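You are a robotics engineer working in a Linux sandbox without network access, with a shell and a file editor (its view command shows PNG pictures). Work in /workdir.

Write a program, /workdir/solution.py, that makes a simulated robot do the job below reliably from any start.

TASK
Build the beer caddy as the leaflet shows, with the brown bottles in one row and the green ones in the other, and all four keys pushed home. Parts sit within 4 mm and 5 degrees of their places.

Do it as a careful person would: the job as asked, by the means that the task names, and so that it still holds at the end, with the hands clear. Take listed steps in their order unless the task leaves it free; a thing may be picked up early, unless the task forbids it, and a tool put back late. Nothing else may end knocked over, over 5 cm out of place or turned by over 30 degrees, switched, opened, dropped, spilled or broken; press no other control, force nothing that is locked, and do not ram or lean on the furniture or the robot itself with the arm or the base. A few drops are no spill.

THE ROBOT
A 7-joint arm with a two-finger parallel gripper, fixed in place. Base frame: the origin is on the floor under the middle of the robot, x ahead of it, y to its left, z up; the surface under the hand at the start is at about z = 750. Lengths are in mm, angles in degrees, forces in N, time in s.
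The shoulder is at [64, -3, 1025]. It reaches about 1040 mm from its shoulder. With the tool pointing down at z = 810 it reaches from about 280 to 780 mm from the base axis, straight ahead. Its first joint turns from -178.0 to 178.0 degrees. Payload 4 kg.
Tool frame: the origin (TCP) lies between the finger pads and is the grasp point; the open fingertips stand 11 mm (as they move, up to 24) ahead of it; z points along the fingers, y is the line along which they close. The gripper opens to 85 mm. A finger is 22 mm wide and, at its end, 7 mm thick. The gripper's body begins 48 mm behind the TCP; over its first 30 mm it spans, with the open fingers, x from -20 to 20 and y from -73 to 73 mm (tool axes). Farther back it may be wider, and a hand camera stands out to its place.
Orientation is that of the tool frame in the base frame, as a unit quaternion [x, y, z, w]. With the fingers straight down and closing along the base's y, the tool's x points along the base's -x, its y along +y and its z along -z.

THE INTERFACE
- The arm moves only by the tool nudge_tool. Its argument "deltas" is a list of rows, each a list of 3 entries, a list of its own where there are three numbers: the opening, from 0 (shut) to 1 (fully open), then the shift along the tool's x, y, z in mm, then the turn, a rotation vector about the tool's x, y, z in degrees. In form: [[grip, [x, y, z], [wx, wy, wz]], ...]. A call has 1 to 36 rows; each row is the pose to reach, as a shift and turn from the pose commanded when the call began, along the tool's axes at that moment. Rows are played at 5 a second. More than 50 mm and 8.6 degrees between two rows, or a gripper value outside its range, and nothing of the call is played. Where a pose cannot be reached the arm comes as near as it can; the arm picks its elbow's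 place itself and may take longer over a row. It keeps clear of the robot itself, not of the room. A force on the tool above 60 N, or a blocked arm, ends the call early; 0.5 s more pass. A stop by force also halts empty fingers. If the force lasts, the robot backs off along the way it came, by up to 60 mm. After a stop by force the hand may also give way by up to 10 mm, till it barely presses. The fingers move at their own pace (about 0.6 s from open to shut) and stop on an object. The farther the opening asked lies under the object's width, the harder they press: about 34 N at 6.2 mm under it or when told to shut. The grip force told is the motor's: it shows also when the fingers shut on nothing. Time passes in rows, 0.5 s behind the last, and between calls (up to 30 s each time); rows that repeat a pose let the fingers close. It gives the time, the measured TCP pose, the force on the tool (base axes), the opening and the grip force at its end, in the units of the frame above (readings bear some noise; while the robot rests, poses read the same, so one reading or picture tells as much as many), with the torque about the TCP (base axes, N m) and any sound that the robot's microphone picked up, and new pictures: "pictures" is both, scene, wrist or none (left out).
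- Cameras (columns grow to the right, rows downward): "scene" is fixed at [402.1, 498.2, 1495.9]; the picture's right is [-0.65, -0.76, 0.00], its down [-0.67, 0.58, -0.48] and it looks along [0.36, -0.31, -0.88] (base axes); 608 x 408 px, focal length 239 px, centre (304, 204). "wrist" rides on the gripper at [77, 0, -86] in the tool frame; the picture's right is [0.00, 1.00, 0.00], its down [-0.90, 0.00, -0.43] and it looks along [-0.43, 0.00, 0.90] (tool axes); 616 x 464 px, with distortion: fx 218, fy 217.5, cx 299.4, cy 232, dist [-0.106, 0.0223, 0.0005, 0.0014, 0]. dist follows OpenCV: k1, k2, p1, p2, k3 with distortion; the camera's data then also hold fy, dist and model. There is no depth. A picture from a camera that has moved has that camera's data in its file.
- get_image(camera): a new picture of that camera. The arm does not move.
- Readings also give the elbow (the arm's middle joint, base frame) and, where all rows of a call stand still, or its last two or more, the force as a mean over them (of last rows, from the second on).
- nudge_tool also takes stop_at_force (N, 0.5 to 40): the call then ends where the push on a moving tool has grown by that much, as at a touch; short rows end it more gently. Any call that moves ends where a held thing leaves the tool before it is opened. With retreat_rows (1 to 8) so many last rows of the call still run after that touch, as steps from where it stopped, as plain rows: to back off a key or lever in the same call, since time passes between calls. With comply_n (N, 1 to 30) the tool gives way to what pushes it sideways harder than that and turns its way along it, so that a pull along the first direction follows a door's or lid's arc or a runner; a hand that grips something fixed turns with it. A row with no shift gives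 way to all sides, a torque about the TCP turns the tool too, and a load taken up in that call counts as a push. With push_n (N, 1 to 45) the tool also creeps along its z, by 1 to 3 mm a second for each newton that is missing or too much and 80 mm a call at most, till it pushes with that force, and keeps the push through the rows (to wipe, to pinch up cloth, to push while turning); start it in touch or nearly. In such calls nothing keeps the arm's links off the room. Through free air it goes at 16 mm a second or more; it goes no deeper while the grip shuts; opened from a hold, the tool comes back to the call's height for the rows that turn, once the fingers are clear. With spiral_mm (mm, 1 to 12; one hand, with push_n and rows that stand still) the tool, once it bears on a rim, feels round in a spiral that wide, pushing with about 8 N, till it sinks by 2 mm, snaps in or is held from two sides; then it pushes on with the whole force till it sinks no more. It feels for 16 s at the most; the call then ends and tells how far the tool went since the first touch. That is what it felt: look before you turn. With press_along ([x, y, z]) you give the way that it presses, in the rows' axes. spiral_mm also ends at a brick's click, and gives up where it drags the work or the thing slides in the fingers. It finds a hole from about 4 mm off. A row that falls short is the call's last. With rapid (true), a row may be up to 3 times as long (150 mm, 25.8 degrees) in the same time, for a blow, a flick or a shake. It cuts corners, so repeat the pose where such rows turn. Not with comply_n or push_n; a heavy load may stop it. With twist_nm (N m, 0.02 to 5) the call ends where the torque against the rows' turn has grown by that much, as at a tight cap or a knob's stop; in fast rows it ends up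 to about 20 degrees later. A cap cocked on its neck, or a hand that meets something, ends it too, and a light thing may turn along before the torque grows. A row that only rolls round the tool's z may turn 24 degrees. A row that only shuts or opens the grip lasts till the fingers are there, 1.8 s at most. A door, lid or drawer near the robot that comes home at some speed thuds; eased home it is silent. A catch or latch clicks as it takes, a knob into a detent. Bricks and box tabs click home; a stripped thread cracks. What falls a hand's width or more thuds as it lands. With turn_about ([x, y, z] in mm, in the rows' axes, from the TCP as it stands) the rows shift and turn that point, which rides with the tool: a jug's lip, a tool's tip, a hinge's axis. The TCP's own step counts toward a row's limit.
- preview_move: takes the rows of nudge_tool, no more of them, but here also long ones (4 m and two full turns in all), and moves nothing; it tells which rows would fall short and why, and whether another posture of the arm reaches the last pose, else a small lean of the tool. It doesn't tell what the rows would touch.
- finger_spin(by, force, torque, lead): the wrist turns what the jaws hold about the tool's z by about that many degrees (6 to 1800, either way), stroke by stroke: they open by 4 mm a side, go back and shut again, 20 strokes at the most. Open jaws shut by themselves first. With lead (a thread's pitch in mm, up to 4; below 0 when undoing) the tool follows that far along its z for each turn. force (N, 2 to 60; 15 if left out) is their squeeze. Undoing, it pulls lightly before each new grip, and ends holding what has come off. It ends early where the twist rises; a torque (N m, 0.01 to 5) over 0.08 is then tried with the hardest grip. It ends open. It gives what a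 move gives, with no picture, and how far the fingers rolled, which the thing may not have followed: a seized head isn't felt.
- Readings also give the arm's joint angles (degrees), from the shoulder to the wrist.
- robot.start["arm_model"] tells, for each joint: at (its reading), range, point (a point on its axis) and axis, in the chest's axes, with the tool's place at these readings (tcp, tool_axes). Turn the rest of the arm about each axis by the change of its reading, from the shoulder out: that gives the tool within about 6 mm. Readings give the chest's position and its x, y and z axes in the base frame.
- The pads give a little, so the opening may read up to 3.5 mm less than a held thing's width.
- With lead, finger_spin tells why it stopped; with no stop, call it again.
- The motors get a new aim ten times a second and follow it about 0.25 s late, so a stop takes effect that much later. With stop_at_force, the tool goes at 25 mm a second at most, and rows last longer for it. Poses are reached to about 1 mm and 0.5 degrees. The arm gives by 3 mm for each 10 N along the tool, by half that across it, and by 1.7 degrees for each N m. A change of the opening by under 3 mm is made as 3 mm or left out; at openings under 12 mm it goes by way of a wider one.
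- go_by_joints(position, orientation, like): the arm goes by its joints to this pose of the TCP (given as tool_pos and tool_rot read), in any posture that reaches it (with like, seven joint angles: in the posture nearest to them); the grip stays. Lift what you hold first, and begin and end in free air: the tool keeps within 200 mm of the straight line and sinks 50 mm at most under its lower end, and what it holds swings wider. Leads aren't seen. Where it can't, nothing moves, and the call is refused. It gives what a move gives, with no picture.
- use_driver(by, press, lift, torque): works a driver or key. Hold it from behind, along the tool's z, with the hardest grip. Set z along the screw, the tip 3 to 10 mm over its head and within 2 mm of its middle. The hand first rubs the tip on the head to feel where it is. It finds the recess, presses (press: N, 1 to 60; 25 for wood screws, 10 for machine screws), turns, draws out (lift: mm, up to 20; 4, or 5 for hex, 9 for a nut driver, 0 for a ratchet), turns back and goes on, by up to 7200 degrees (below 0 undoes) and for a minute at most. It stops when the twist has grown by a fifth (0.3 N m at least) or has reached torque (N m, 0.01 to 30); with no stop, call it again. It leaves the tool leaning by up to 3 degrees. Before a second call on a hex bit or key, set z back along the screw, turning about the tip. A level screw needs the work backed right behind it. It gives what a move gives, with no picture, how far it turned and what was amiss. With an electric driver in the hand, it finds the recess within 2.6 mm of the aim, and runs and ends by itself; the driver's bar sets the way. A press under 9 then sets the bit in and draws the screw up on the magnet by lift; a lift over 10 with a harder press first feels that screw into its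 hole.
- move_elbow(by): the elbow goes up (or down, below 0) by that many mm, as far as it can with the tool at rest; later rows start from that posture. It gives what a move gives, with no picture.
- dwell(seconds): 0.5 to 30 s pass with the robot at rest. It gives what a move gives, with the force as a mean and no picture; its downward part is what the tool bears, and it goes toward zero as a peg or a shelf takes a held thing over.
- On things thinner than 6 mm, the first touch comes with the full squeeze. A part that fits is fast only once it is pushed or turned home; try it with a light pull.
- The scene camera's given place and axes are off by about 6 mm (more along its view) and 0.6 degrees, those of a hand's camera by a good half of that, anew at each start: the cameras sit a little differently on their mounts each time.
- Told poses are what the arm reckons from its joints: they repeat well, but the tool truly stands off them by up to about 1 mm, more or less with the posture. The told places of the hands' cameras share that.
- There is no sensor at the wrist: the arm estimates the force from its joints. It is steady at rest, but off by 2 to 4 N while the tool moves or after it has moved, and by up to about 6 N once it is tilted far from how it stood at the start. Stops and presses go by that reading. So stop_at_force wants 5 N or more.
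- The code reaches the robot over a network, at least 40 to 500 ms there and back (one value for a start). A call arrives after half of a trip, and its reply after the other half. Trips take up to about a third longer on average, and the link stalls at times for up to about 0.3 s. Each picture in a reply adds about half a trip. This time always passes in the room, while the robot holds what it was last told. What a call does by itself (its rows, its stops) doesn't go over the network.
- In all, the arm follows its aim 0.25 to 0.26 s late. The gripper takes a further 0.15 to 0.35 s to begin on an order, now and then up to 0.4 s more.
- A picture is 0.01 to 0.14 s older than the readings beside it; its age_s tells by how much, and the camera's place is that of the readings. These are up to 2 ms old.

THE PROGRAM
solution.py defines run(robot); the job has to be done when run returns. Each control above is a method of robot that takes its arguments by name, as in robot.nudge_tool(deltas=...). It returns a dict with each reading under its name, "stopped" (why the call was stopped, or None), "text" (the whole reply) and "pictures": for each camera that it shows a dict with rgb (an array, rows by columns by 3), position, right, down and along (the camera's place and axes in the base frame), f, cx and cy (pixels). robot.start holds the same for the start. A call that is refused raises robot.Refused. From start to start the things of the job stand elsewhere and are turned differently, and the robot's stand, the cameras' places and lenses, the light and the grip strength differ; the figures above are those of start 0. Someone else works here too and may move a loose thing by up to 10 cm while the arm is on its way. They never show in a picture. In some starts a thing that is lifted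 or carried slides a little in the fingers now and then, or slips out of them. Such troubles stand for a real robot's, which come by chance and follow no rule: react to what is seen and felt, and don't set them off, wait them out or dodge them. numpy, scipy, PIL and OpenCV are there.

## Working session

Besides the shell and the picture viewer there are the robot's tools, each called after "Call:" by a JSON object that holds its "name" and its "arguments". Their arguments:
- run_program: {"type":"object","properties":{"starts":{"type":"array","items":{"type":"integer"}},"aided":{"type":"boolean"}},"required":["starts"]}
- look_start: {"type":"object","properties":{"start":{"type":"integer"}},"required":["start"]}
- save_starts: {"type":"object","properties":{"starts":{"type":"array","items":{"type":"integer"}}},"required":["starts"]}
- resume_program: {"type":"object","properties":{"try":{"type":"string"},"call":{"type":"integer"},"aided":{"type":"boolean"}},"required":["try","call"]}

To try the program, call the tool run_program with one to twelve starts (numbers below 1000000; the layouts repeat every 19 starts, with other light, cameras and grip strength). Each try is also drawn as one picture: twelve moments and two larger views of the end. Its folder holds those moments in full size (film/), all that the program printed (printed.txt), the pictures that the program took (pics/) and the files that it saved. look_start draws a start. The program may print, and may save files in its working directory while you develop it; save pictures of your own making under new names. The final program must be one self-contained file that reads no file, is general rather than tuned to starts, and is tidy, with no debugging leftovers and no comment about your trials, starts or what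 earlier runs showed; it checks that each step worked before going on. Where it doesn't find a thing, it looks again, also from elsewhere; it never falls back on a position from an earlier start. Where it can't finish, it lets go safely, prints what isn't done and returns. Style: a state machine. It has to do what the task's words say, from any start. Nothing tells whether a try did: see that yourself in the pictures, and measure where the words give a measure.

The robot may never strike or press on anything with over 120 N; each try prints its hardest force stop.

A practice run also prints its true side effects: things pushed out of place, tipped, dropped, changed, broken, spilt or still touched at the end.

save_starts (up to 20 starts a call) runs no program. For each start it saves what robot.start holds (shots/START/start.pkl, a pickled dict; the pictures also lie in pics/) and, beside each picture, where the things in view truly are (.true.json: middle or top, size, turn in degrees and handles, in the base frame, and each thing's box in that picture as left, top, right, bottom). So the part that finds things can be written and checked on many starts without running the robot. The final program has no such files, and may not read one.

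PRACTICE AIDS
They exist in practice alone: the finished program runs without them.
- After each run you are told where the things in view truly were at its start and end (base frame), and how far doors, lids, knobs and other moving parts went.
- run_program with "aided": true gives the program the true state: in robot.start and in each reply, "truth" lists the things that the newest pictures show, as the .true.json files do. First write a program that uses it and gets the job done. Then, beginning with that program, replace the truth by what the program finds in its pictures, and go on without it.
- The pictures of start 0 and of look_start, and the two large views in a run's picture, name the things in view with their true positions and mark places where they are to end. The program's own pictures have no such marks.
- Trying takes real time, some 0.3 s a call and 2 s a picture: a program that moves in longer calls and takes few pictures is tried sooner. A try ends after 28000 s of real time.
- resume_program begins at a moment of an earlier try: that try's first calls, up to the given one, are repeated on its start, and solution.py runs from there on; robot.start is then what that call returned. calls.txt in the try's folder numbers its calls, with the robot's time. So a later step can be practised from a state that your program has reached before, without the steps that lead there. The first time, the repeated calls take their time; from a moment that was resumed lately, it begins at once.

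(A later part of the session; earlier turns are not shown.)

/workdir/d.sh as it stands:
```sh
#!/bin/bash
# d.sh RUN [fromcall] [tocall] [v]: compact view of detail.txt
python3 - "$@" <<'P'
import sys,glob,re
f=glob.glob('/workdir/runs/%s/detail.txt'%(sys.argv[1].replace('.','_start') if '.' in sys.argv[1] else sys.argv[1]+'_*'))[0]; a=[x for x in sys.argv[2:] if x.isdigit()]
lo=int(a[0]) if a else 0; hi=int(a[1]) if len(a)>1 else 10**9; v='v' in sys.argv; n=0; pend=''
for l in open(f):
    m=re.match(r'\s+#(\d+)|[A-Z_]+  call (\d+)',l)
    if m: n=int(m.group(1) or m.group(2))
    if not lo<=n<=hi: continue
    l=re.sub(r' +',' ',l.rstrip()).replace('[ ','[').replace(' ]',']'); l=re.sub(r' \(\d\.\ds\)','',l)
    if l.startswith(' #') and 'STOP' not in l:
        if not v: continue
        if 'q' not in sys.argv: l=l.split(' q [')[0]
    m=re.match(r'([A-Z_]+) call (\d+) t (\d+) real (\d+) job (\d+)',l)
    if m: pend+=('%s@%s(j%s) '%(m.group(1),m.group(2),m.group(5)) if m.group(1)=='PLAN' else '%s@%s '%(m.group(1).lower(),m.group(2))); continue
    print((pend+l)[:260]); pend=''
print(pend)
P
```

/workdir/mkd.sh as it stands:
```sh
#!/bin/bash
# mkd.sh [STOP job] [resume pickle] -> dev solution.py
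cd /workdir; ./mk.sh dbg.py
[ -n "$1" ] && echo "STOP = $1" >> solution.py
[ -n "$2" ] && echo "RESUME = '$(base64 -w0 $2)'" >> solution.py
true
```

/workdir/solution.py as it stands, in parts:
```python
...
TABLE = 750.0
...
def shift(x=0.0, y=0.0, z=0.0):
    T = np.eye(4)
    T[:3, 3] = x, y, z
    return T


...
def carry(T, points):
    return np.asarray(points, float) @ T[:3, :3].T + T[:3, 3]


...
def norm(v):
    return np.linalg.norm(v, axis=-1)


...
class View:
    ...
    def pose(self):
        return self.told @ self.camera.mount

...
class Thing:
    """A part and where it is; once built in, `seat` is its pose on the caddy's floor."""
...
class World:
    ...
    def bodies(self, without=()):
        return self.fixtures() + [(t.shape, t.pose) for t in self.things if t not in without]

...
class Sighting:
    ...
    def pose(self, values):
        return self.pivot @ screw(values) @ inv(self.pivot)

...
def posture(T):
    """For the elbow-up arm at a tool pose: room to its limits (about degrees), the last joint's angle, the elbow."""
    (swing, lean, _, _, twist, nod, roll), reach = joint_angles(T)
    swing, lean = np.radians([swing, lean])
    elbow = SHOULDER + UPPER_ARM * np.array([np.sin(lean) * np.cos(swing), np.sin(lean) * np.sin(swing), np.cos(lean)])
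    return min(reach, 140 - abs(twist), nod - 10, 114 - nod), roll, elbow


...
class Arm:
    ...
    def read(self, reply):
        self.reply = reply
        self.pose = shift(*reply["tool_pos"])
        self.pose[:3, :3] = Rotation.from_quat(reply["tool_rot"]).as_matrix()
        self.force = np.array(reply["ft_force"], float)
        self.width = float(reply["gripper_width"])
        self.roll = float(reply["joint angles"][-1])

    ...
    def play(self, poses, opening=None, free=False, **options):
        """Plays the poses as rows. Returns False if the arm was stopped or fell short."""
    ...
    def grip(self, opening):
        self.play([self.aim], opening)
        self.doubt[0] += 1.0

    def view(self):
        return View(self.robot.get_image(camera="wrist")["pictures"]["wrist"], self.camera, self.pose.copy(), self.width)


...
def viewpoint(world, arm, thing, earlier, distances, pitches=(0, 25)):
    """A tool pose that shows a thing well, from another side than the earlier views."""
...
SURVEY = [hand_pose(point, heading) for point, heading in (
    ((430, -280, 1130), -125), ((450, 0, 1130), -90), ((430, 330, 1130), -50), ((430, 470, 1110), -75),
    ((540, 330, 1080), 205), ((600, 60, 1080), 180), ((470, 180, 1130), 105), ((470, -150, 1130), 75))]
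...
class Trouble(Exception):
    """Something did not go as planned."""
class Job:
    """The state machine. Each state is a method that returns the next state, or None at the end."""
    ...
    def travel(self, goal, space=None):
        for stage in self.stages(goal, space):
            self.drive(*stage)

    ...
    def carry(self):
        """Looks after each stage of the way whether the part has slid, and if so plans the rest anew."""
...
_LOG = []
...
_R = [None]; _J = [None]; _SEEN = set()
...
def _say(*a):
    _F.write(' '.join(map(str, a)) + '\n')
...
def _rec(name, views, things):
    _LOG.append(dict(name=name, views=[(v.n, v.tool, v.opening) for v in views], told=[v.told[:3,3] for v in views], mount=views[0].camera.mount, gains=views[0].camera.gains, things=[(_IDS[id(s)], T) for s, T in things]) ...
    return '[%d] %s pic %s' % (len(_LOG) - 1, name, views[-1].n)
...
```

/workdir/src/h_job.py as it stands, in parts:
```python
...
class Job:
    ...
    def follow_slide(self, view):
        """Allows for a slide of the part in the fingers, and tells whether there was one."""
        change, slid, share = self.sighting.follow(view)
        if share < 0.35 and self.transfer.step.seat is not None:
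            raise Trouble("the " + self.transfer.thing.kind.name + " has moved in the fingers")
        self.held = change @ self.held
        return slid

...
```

```bash
cd /workdir && export OMP_NUM_THREADS=1 OPENBLAS_NUM_THREADS=1 && sed -i 's/if share < 0.35 and self.transfer.step.seat/if share < 0.2 and self.transfer.step.seat/' src/h_job.py && ./d.sh 027.30 30 130 v | cut -c1-200 | sed -n 1,200p | grep -n "" | sed -n '1,200p' | awk 'NR>=20' | head -75; cat t44.py
```

```text
20:inspect@46 pick@46  #47 rows 12 sf None p [423.7 -300.9 1074.6] F [0.1 -0.3 0.1] w 76.3
21: #48 rows 11 sf None p [475.1 -476.9 1067.6] F [-0.2 -0.4 0.3] w 76.3
22: [9] refit pic 49 end d [-0.6 0.6 -0.2] sh 0.91 n 201 T-est [0.4 0.2 0.] yaw -0.0 tilt 0/0.0
23: #50 rows 2 sf None p [474. -476.1 1067.3] F [-0.4 -0.7 0.3] w 28.5
24: #51 rows 8 sf 10 p [484.3 -475.9 1019.2] F [0.5 -0.5 -0.2] w 28.5
25: #52 rows 1 sf None p [484.3 -475.9 1019.4] F [0.5 -0.4 0.3] w 12.1
26: #54 rows 7 sf 25 p [484.3 -476.3 1063.7] F [-0.3 0.4 -1.7] w 12.1
27:carry@54  #55 rows 11 sf None p [428.7 -369.9 1178.1] F [0.9 -0.2 -0.8] w 12.1
28: [11] slide pic 56 still y 0.2 sh 0.78 n 94 T-est [1.5 -0. 0.1] yaw 0.2 tilt 1/1.0
29: #57 rows 11 sf 20 p [405.8 -252.2 1073.8] F [-0.6 -0.4 -1.5] w 12.1
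30: [12] slide pic 58 SLID [-0. 0.4 -1.4] y 0.4 sh 0.79 n 94 T-est [-0.8 -0.7 0.4] yaw -0.0 tilt 2/1.5
31: #59 rows 3 sf None p [405.8 -252.2 1073.5] F [-1.1 0.2 -1.5] w 12.1
32: [13] slide pic 60 still y 0.3 sh 0.77 n 94 T-est [-0.7 0.1 0.3] yaw 0.0 tilt 0/0.1
33:approach@60  #61 rows 9 sf 15 p [405.7 -244.2 1023.8] F [-0.7 -1.1 -1.] w 12.1
34:align@61  [14] slide pic 62 still y 0.4 sh 0.75 n 94 T-est [0.2 -0. 0.] yaw 0.2 tilt 1/0.2
35: [15] hold pic 62 xzp [-0.6 0.4 0.1] cad [1. -0.2 -0.3 0.4 0.] sh 0.90 n 189 sup 0.84 T-est [-0. 0.4 0.6] yaw 0.2 tilt 1/0.4 | T-est [-0.2 0.2 0.3]
36:insert@62  #63 rows 2 sf 12.0 p [406.5 -242.4 1023.5] F [-0.5 -1.2 -1.2] w 12.1
37: #64 rows 6 sf 16.0 p [406.7 -242.2 1012.2] F [-2.9 -1.1 4.] w 12.1
38: touch beyond -0.1
39: #65 rows 2 sf 14 p [406.6 -241.9 1012.1] F [-1.7 -1.3 0.5] w 12.1
40: #66 rows 2 sf 14 p [406.8 -239.8 1011.7] F [-0.7 -0.9 -0.6] w 12.1
41: #67 rows 10 sf 14 p [406.4 -231. 1012.6] F [0. -0.9 -2.8] w 12.1
42:seat@67  #68 rows 4 sf 16 p [407. -222.8 1012.2] F [0.3 -1.1 -2.2] w 12.1
43: UNEXPECTED caddy floor [421.0, -87.0, 763.0] yaw -90.0 tilt 0 off 8
44: [16] hold pic 69 xzp [0.1 -0.2 0.3] cad [-7.6 1.3 -0.1 -0.2 0.] sh 0.54 n 113 sup 0.88 T-est [-0.3 1.4 1.] yaw -0.1 tilt 1/0.4 | T-est [-0.5 -0.1 0.1]
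45: #70 rows 1 sf None p [407. -223. 1012.3] F [-0.3 -0.9 -0.5] w 17.7
46: #71 rows 1 sf None p [407. -223. 1012.3] F [-0.3 -1.1 -0.4] w 12.1
47: #72 rows 4 sf 16 p [407.1 -214.4 1012.3] F [-1.3 -0.5 0.4] w 12.1
48: [17] hold pic 73 xzp [-0.2 -0.3 0.2] cad [0.1 -0. -0.3 0.1 0.] sh 0.74 n 155 sup 0.90 T-est [-0.7 0.5 -0.1] yaw -0.1 tilt 1/0.4 | T-est [-0.7 -0.1 0.3]
49: #74 rows 4 sf 16 p [407.5 -206.4 1012.2] F [-0.4 -0.4 -0.5] w 12.1
50: [18] hold pic 75 xzp [-0.4 -0.3 0.2] cad [-0.3 0.1 -0.4 0.2 0.] sh 0.84 n 176 sup 0.91 T-est [-0.5 0.4 0.1] yaw -0.1 tilt 1/0.4 | T-est [-0.4 -0.2 0.4]
51: #76 rows 4 sf 16 p [407.6 -198.7 1012.3] F [0.2 -0.9 -0.6] w 12.1
52: [19] hold pic 77 xzp [-0.2 -0.3 0.1] cad [-0.3 -0. -0.5 0.1 0.] sh 0.69 n 145 sup 0.95 T-est [-1.4 1.2 -0.1] yaw -0.1 tilt 1/0.4 | T-est [-0.1 0.8 0.5]
53: #78 rows 3 sf 16 p [407.9 -190. 1012.3] F [-0.4 -0.9 -0.1] w 12.1
54: [20] hold pic 79 xzp [-0. -0.3 0.2] cad [0.2 0.4 -0.4 0. 0.] sh 0.55 n 116 sup 0.95 T-est [-0.8 0.8 -0.1] yaw -0.0 tilt 1/0.4 | T-est [-0.3 0.4 0.4]
55: #80 rows 2 sf 16 p [408.5 -186.8 1012.4] F [-1.6 -0.9 -0.6] w 12.1
56: [21] hold pic 81 xzp [-0.1 -0.3 0.1] cad [0.2 -0. -0.3 0. 0.] sh 0.69 n 145 sup 0.96 T-est [-0.4 1.1 -0.2] yaw -0.1 tilt 1/0.4 | T-est [-0.5 0.4 0.3]
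57:release@81  #82 rows 1 sf None p [408.4 -187. 1012.5] F [-1. -0.6 -0.6] w 27.6
58: #83 rows 8 sf 15 p [396.7 -186.2 1061.] F [-0.2 -0.4 0.] w 27.6
59:verify@83  [22] seat pic 84 d [0.2 0.4 1.7 -0.2 -0.4 -0.6] cad [0.4 0.2 0.2 0.1 0.] sh 0.95 n 448 err 0.44 T-est [-0.4 -0.9 -1.9] yaw -0.0 tilt 0/0.4
60:PLAN@84(j1)  plan end: end at [501.7 -519.7 892.] tilt 0 g4 -> [-102. 0. 0.]
61:inspect@84 pick@84  #85 rows 18 sf None p [478.5 -521. 1058.1] F [-0.1 -1.6 -1.2] w 27.6
62: [23] refit pic 86 end d [-0.6 0.6 -0.] sh 0.83 n 219 T-est [0.9 0.1 0.] yaw -0.2 tilt 0/0.0
63: #87 rows 2 sf None p [478.5 -520.9 1058.1] F [-0.2 -1.7 -1.1] w 27.6
64: #88 rows 8 sf 10 p [499.2 -519.7 1012.2] F [0.2 -0.1 0.3] w 27.6
65: #89 rows 1 sf None p [499.1 -519.8 1012.1] F [0.3 -0.2 0.1] w 12.1
66: #91 rows 7 sf 25 p [499.6 -519.2 1056.7] F [-0.7 -0.7 -2.2] w 12.1
67:carry@91  #92 rows 13 sf None p [463.5 -283.2 1306.5] F [-1.7 -0.2 -1.1] w 12.1
68: #93 rows 13 sf None p [433.6 64.4 1304.2] F [-0.5 -0.4 -2.4] w 12.1
69: UNEXPECTED caddy end [430.0, 66.0, 1146.0] yaw -83.0 tilt 4 off 39
70: [25] slide pic 94 SLID [-1.5 2.9 -5.9] y -1.6 sh 0.64 n 93 T-est [-6.7 -0.7 -34.9] yaw -0.3 tilt 4/4.6
71: #95 rows 8 sf 20 p [427. 65.6 1189.1] F [0.3 -0.4 0.2] w 0.0
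72: #95 STOP stopped in row 3: the held thing left the tool; the commande {'heard': 'thud'} [0.3 -0.4 0.2]
73:TROUBLE the arm was stopped on its way
74:recover@95  #96 rows 1 sf None p [426.9 65.7 1189.3] F [-0.2 -0.7 0.1] w 27.9
75: #97 rows 5 sf 30 p [426.7 65.2 1204.2] F [0.5 -0.4 -0.2] w 27.9
76:rise@97 survey@97  #98 rows 17 sf None p [470.3 -149.7 1130.1] F [-0.3 -0.7 0.8] w 27.9
77: UNEXPECTED caddy end [222.0, -41.0, 763.0] yaw -46.0 tilt 96 off 205
78: #100 rows 11 sf None p [470.1 180.5 1129.3] F [-1.1 0.3 0.2] w 27.9
79: UNEXPECTED caddy end [220.0, -41.0, 762.0] yaw -46.0 tilt 96 off 207
80: #102 rows 12 sf None p [600.4 59.9 1079.7] F [-0.5 0.1 -0.2] w 27.9
81: UNEXPECTED caddy end [218.0, -41.0, 761.0] yaw -45.0 tilt 95 off 209
82: #104 rows 9 sf None p [539.3 330.1 1080.3] F [-0.8 0.7 0.3] w 27.9
83: UNEXPECTED caddy end [217.0, -42.0, 761.0] yaw -44.0 tilt 95 off 210
84: #106 rows 13 sf None p [429.9 470.2 1110.2] F [-0.8 0.8 0.2] w 27.9
85: UNEXPECTED caddy end [216.0, -42.0, 760.0] yaw -44.0 tilt 95 off 211
86: #108 rows 6 sf None p [429.9 330. 1130.2] F [0.2 -0.1 0.] w 27.9
87: #109 rows elbow 49 p [430.1 330.1 1130.1]
88: UNEXPECTED caddy end [216.0, -43.0, 760.0] yaw -44.0 tilt 95 off 211
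89: #111 rows 11 sf None p [449.4 -0.2 1129.9] F [-0.1 -0.8 0.3] w 27.9
90: UNEXPECTED caddy end [215.0, -45.0, 753.0] yaw 0.0 tilt 93 off 211
91: #113 rows 10 sf None p [430.1 -280.3 1130.] F [-0.7 1.3 -0.5] w 27.9
92: [26] panel pic 114 None
93:TROUBLE the end is not to be seen
94:recover@114  #115 rows 5 sf 30 p [430.1 -280. 1145.6] F [0.4 -0.2 -1.2] w 27.9
import glob,re
for f in sorted(glob.glob('runs/*/detail.txt')):
    L=open(f).read().split('\n'); plan=''; state=''; n=0; p0=None
    for i,l in enumerate(L):
        if l.startswith('   plan '): plan=l[8:75]
        m=re.match(r'([A-Z_]+)  call (\d+) t (\d+)',l)
        if m:
            state=m.group(1)
            if state=='CARRY': t0=i
        m=re.match(r'   #(\d+) rows (\d+) sf \S+ p \[(.*?)\].* w (\S+)',l)
        if m: last=m
        if 'STOP' in l and ('left' in l or 'slip' in l or 'lost' in l):
            un=[x.strip()[11:90] for x in L[i:i+60] if 'UNEXPECTED' in x][:2]
            print(f.split('/')[1],state,plan,'| at',last.group(3),'|',un)
```

```bash
cd /workdir && python3 t44.py | cut -c1-260; ls runs | wc -l; grep -h "PLAN " runs/02[5-7]*/detail.txt | wc -l
```

```text
017_start2 CARRY set down the floor: floor at [512.3 -90.4 763. ] tilt 0 g0 -> [445. | at  607.2  -21.3 1053.3 | ['caddy floor [538.0, -92.0, 763.0] yaw 18.0 tilt 0 off 26', 'caddy floor [445.0, -53.0, 774.0] yaw -90.0 tilt 4 off 7']
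017_start2 RELEASE end: end at [ 505.8 -486.   892. ] tilt 0 g4 -> [-102.    0.    0.] | at  438.8 -148.2 1004.1 | ['caddy floor [445.0, -81.0, 764.0] yaw -90.0 tilt 1 off 32', 'caddy end [438.0, -43.0, 785.0] yaw -88.0 tilt 89 off 23']
018_start1 CARRY handle: handle at [503.2 276.  778. ] tilt 0 g0 -> [  0.    0.  238 | at 627.6 274.  855.  | ['caddy end [423.0, -92.0, 884.0] yaw 90.0 tilt 0 off 5', 'wedge key [423.0, -106.0, 776.0] yaw -90.0 tilt 0 off 5']
018_start2 CARRY brown bottle: brown bottle at [644.   26.7 774.8] tilt 88 g5 -> [ 0 | at 648.3 -60.9 846.6 | ['amber ale bottle [660.0, -13.0, 845.0] yaw -44.0 tilt 0 off 80']
018_start2 PICK handle key: key at [397.1 187.8 780. ] tilt 0 g0 -> [115.4   0.  23 | at 397.9 181.3 848.4 | []
018_start2 CARRY handle key: key at [329.4 550.3 772. ] tilt 0 g0 -> [-115.4    0.   | at  337.5  271.  1114.  | ['wedge key [378.0, 377.0, 769.0] yaw 8.0 tilt 90 off 179']
018_start4 PICK green bottle: green bottle at [368.7 339.2 853.5] tilt 0 g0 -> [-65 | at 367.5 340.5 983.2 | []
019_start22 INSERT set down the key: key at [482.3 161.7 757. ] tilt 90 g64 -> [ 676.8 | at 681.9 -87.7 801.6 | ['wedge key [681.0, -103.0, 757.0] yaw 93.0 tilt 90 off 97', 'caddy floor [545.0, 19.0, 775.0] yaw -100.0 tilt 3 off 6']
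019_start24 CARRY short divider: short divider at [ 414.  -265.2  788. ] tilt 0 g0 -> | at  433.7 -264.3 1052.3 | ['short divider [400.0, -272.0, 779.0] yaw -89.0 tilt 60 off 17']
019_start29 PICK short divider: short divider at [ 535.5 -323.1  788. ] tilt 0 g0 -> | at  553.4 -326.7  866.  | []
019_start30 APPROACH set down the floor: floor at [489.3 -80.  763. ] tilt 0 g0 -> [420. | at  458.2 -181.9  815.9 | ['caddy floor [421.0, -71.0, 763.0] yaw -65.0 tilt 0 off 69']
025_start19 PICK brown bottle: brown bottle at [448.1 448.2 853.5] tilt 0 g0 -> [65. | at 444.2 448.2 989.3 | []
025_start19 LET_GO handle into the other end: handle at [500.4   2.7 995.9] tilt 0 g5  | at  502.6   33.3 1018.8 | ['caddy floor [671.0, -8.0, 763.0] yaw -14.0 tilt 0 off 145', 'caddy end [770.0, -33.0, 884.0] yaw 165.0 tilt 0 off 231']
025_start21 CARRY set down the key: key at [636.6 115.6 772. ] tilt 0 g2 -> [630.   0 | at 625.2  58.  990.9 | ['wedge key [706.0, 16.0, 757.0] yaw -84.0 tilt 90 off 122']
025_start21 CARRY handle key: key at [329.9 525.3 772. ] tilt 0 g0 -> [115.4   0.  23 | at  349.8  406.4 1087.3 | ['wedge key [493.0, 465.0, 757.0] yaw 108.0 tilt 90 off 174']
025_start22 APPROACH set down the key: key at [482.3 161.7 757. ] tilt 90 g64 -> [ 676.8 | at 681.2 -89.9 803.1 | ['wedge key [660.0, -108.0, 757.0] yaw 134.0 tilt 90 off 91']
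025_start25 PICK end: end at [ 506.2 -537.8  892. ] tilt 0 g4 -> [-102.    0.    0.] | at  503.8 -536.2 1057.1 | []
025_start25 PICK brown bottle: brown bottle at [375.1 239.3 853.5] tilt 0 g0 -> [-65 | at 373.4 239.9 989.4 | []
026_start19 CARRY handle into one end: handle at [527.5 378.3 778. ] tilt 0 g3 -> [-1 | at  495.6  377.9 1116.4 | ['caddy handle [530.0, 380.0, 781.0] yaw 1.0 tilt 90 off 4', 'wedge key [717.0, 402.0, 772.0] yaw -33.0 tilt 0 off 184']
026_start29 PICK handle key: key at [628.2 131.4 772. ] tilt 0 g0 -> [-115.4    0.   | at 634.  134.5 836.2 | ['wedge key [620.0, 157.0, 761.0] yaw -161.0 tilt 90 off 29', 'wedge key [282.0, 473.0, 824.0] yaw -30.0 tilt 5 off 7']
027_start19 CARRY set down the key: key at [447.6 330.3 780. ] tilt 0 g2 -> [ 380. -4 | at  369.6 -468.1  980.5 | ['wedge key [416.0, -491.0, 761.0] yaw 100.0 tilt 90 off 272']
027_start19 PICK short divider: short divider at [ 627.2 -125.   788. ] tilt 0 g0 -> | at  644.4 -126.2  865.8 | ['short divider [635.0, -126.0, 788.0] yaw -95.0 tilt 0 off 9']
027_start30 CARRY end: end at [ 501.7 -519.7  892. ] tilt 0 g4 -> [-102.    0.    0.] | at  427.    65.6 1189.1 | ['caddy end [222.0, -41.0, 763.0] yaw -46.0 tilt 96 off 205', 'caddy end [220.0, -41.0, 762.0] yaw -46.0 tilt 96 off 207']
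027_start33 CARRY set down the key: key at [451.6 200.6 780. ] tilt 0 g100 -> [680.   | at 462.4 186.3 920.2 | ['wedge key [473.0, 199.0, 781.0] yaw -121.0 tilt 18 off 22']
027_start33 CARRY side: side at [ 559.8 -334.2  798. ] tilt 0 g0 -> [  0.  -67.5  35. | at  496.7 -339.4  994.2 | ['caddy side [557.0, -298.0, 778.0] yaw 5.0 tilt 90 off 41']
027_start36 PICK green bottle: green bottle at [500.4 329.1 853.5] tilt 0 g0 -> [ 65 | at 499.  329.  989.7 | []
95
814
```

```bash
cd /workdir && export OMP_NUM_THREADS=1 OPENBLAS_NUM_THREADS=1 && grep -n "panel pic" runs/027_start33/detail.txt runs/026_start19/detail.txt runs/027_start30/detail.txt runs/019_start24/detail.txt | cut -c1-150 | awk -F: '!s[$1]++'; python3 show.py 027.33 65:0 65:1 65:6 65:7 s=1 c=2 raw full
```

```text
runs/027_start33/detail.txt:337:   [65] panel pic 262 None (2.7s)
runs/026_start19/detail.txt:524:   [105] panel pic 378 (array([ 532.8, -248. ,  808.8]), 'T-est [ -0.2   0.9 -10.8] yaw 0.1 tilt 0/0.5') (2.5s)
runs/027_start30/detail.txt:145:   [26] panel pic 114 None (2.5s)
runs/019_start24/detail.txt:415:   [86] panel pic 309 (array([ 574.6, -264. ,  788. ]), 'T-est [-1.4 -2.   0. ] yaw 0.1 tilt 0/0.0') (0.6s)
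```

View /workdir/v/a.png

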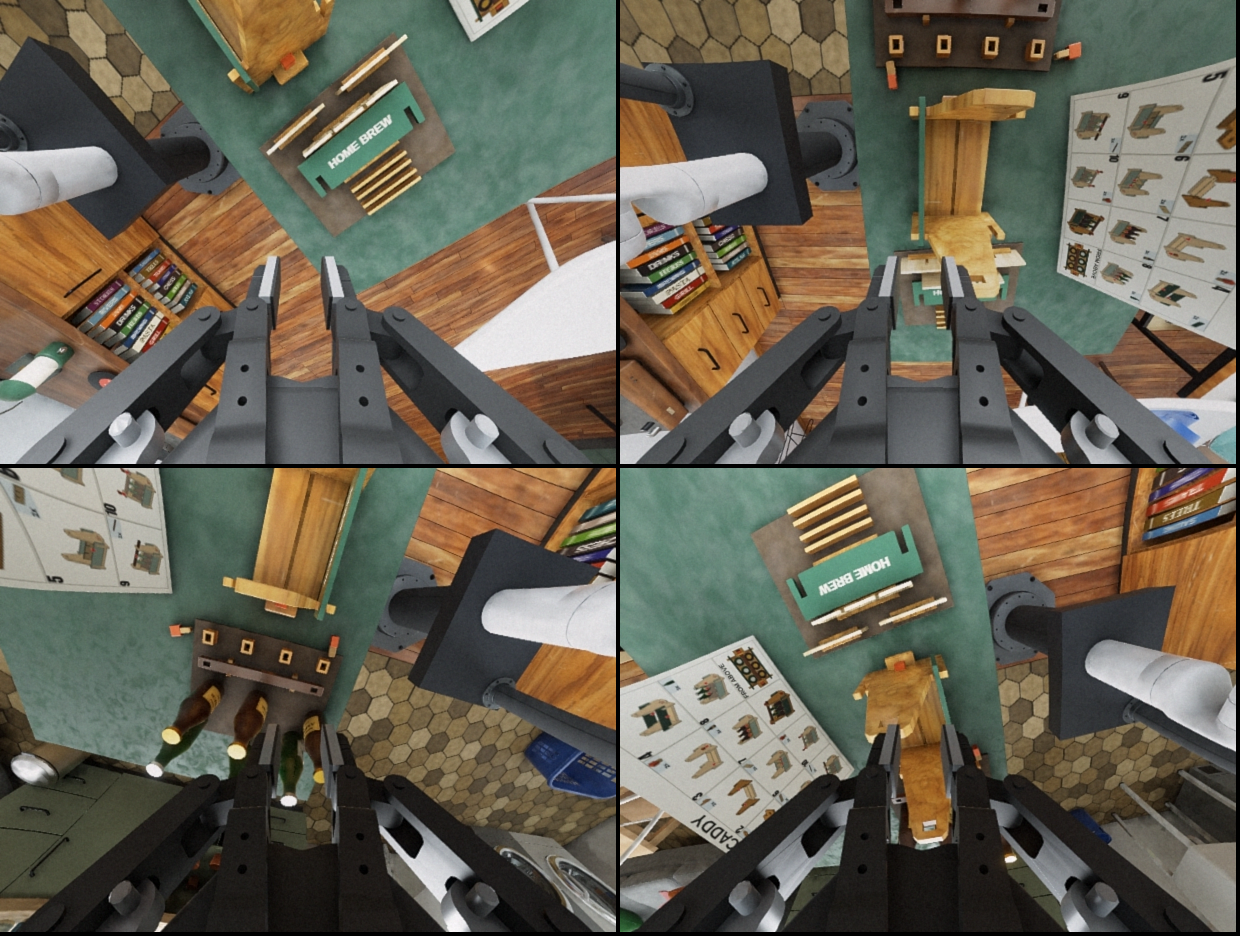

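```bash
cd /workdir && cat > collect.py <<'E'

# ---- dev only: let panels fall in the carry and record how they lie
_rng = [None]; _plan = {}; _dropped = []
_drive0 = Job.drive
def _drive(self, rows, options):
    t = self.transfer
    if self.held is not None and t.step.seat is not None and _plan.get(self.done) == 'drop' and not options:
        _plan[self.done] = 'dropped'; arm = self.arm
        k = max(1, int(len(rows) * _rng[0].uniform() ** 1.5))
        _drive0(self, rows[:k], options)
        _say('DROP', t.thing.kind.name, 'row', k, 'of', len(rows), 'at', carry(arm.pose @ self.held, t.thing.shape.centre))
        arm.play((rows[k:] + [rows[-1]] * 3)[:3], opening=t.grasp.width + 14); arm.grip(0)
        raise Trouble('dropped')
    _drive0(self, rows, options)
Job.drive = _drive
def _survey(self):
    world, views, thing = self.world, [], self.transfer.thing; seen = {}
    def look():
        views.append(self.arm.view()); tr = _R[0].truth
        for t in (tr['things'] if isinstance(tr, dict) else tr or []):
            if 'centre' in t and thing.kind.name in t['name']: seen[tuple(t['centre'])] = t
    for goal in sorted((SURVEY, SURVEY[::-1]), key=lambda poses: abs(posture(poses[0])[1] - self.arm.roll))[0]:
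        self.travel(goal); look()
    world.things.remove(thing)
    known = [t.middle for t in world.things] + _dropped
    new = [t for c, t in seen.items() if norm(np.array(known) - c).min() > 6]
    if new and new[-1]['centre'][2] > TABLE:
        c = np.array(new[-1]['centre']); _dropped.append(c); dummy = Thing(key_kind, shift(*c))
        for _ in range(3):
            goal = viewpoint(world, self.arm, dummy, views[8:], (280, 330, 400))
            if goal is not None: self.travel(goal); look()
    tag = _rec('fallen', views, [(thing.shape, thing.pose)] + world.bodies()); _LOG[-1].update(truth=new[-1] if new else None, site=world.site, table=world.table.corners, built=[t.seat is not None for t in world.things])
    _say('  ', tag, thing.kind.name, [(t['centre'], t['yaw'], t['tilt']) for t in new]); print(thing.kind.name, [(t['centre'], t['yaw'], t['tilt']) for t in new][-1:])
    self.done += 1; self.troubles = self.moves = 0; self.transfer = None
    return self.plan
_survey0, _plan0 = Job.survey, Job.plan
Job.survey = lambda self: _survey(self) if _plan.get(self.done) == 'dropped' else _survey0(self)
def _next(self):
    if _rng[0] is None:
        _rng[0] = np.random.default_rng(int(abs(self.world.floor.pose[0, 3]) * 1000)); u = _rng[0].uniform()
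        _plan.update({0: 'do', 1: 'do', 4: 'drop', 5: 'drop', 15: 'drop'} if u < 0.42 else {0: 'do', 1: 'do', 4: 'do', 5: 'do', 6: 'drop', 7: 'drop', 8: 'drop', 15: 'drop'} if u < 0.86 else {0: 'drop', 1: 'drop', 15: 'drop'})
    while self.done not in _plan:
        self.done += 1
        if self.done > 15: return None
    return _plan0(self)
Job.plan = _next
E
cat mk.sh; ./mkd.sh; cat collect.py >> solution.py; python3 -c "import ast;ast.parse(open('solution.py').read())"
```

```text
#!/bin/bash
# mk.sh [extra files] -> solution.py
cd /workdir; cat src/*.py "$@" > solution.py; python3 -m pyflakes solution.py 2>/dev/null; python3 -c "import ast;ast.parse(open('solution.py').read())"; wc -l solution.py
2530 solution.py
```

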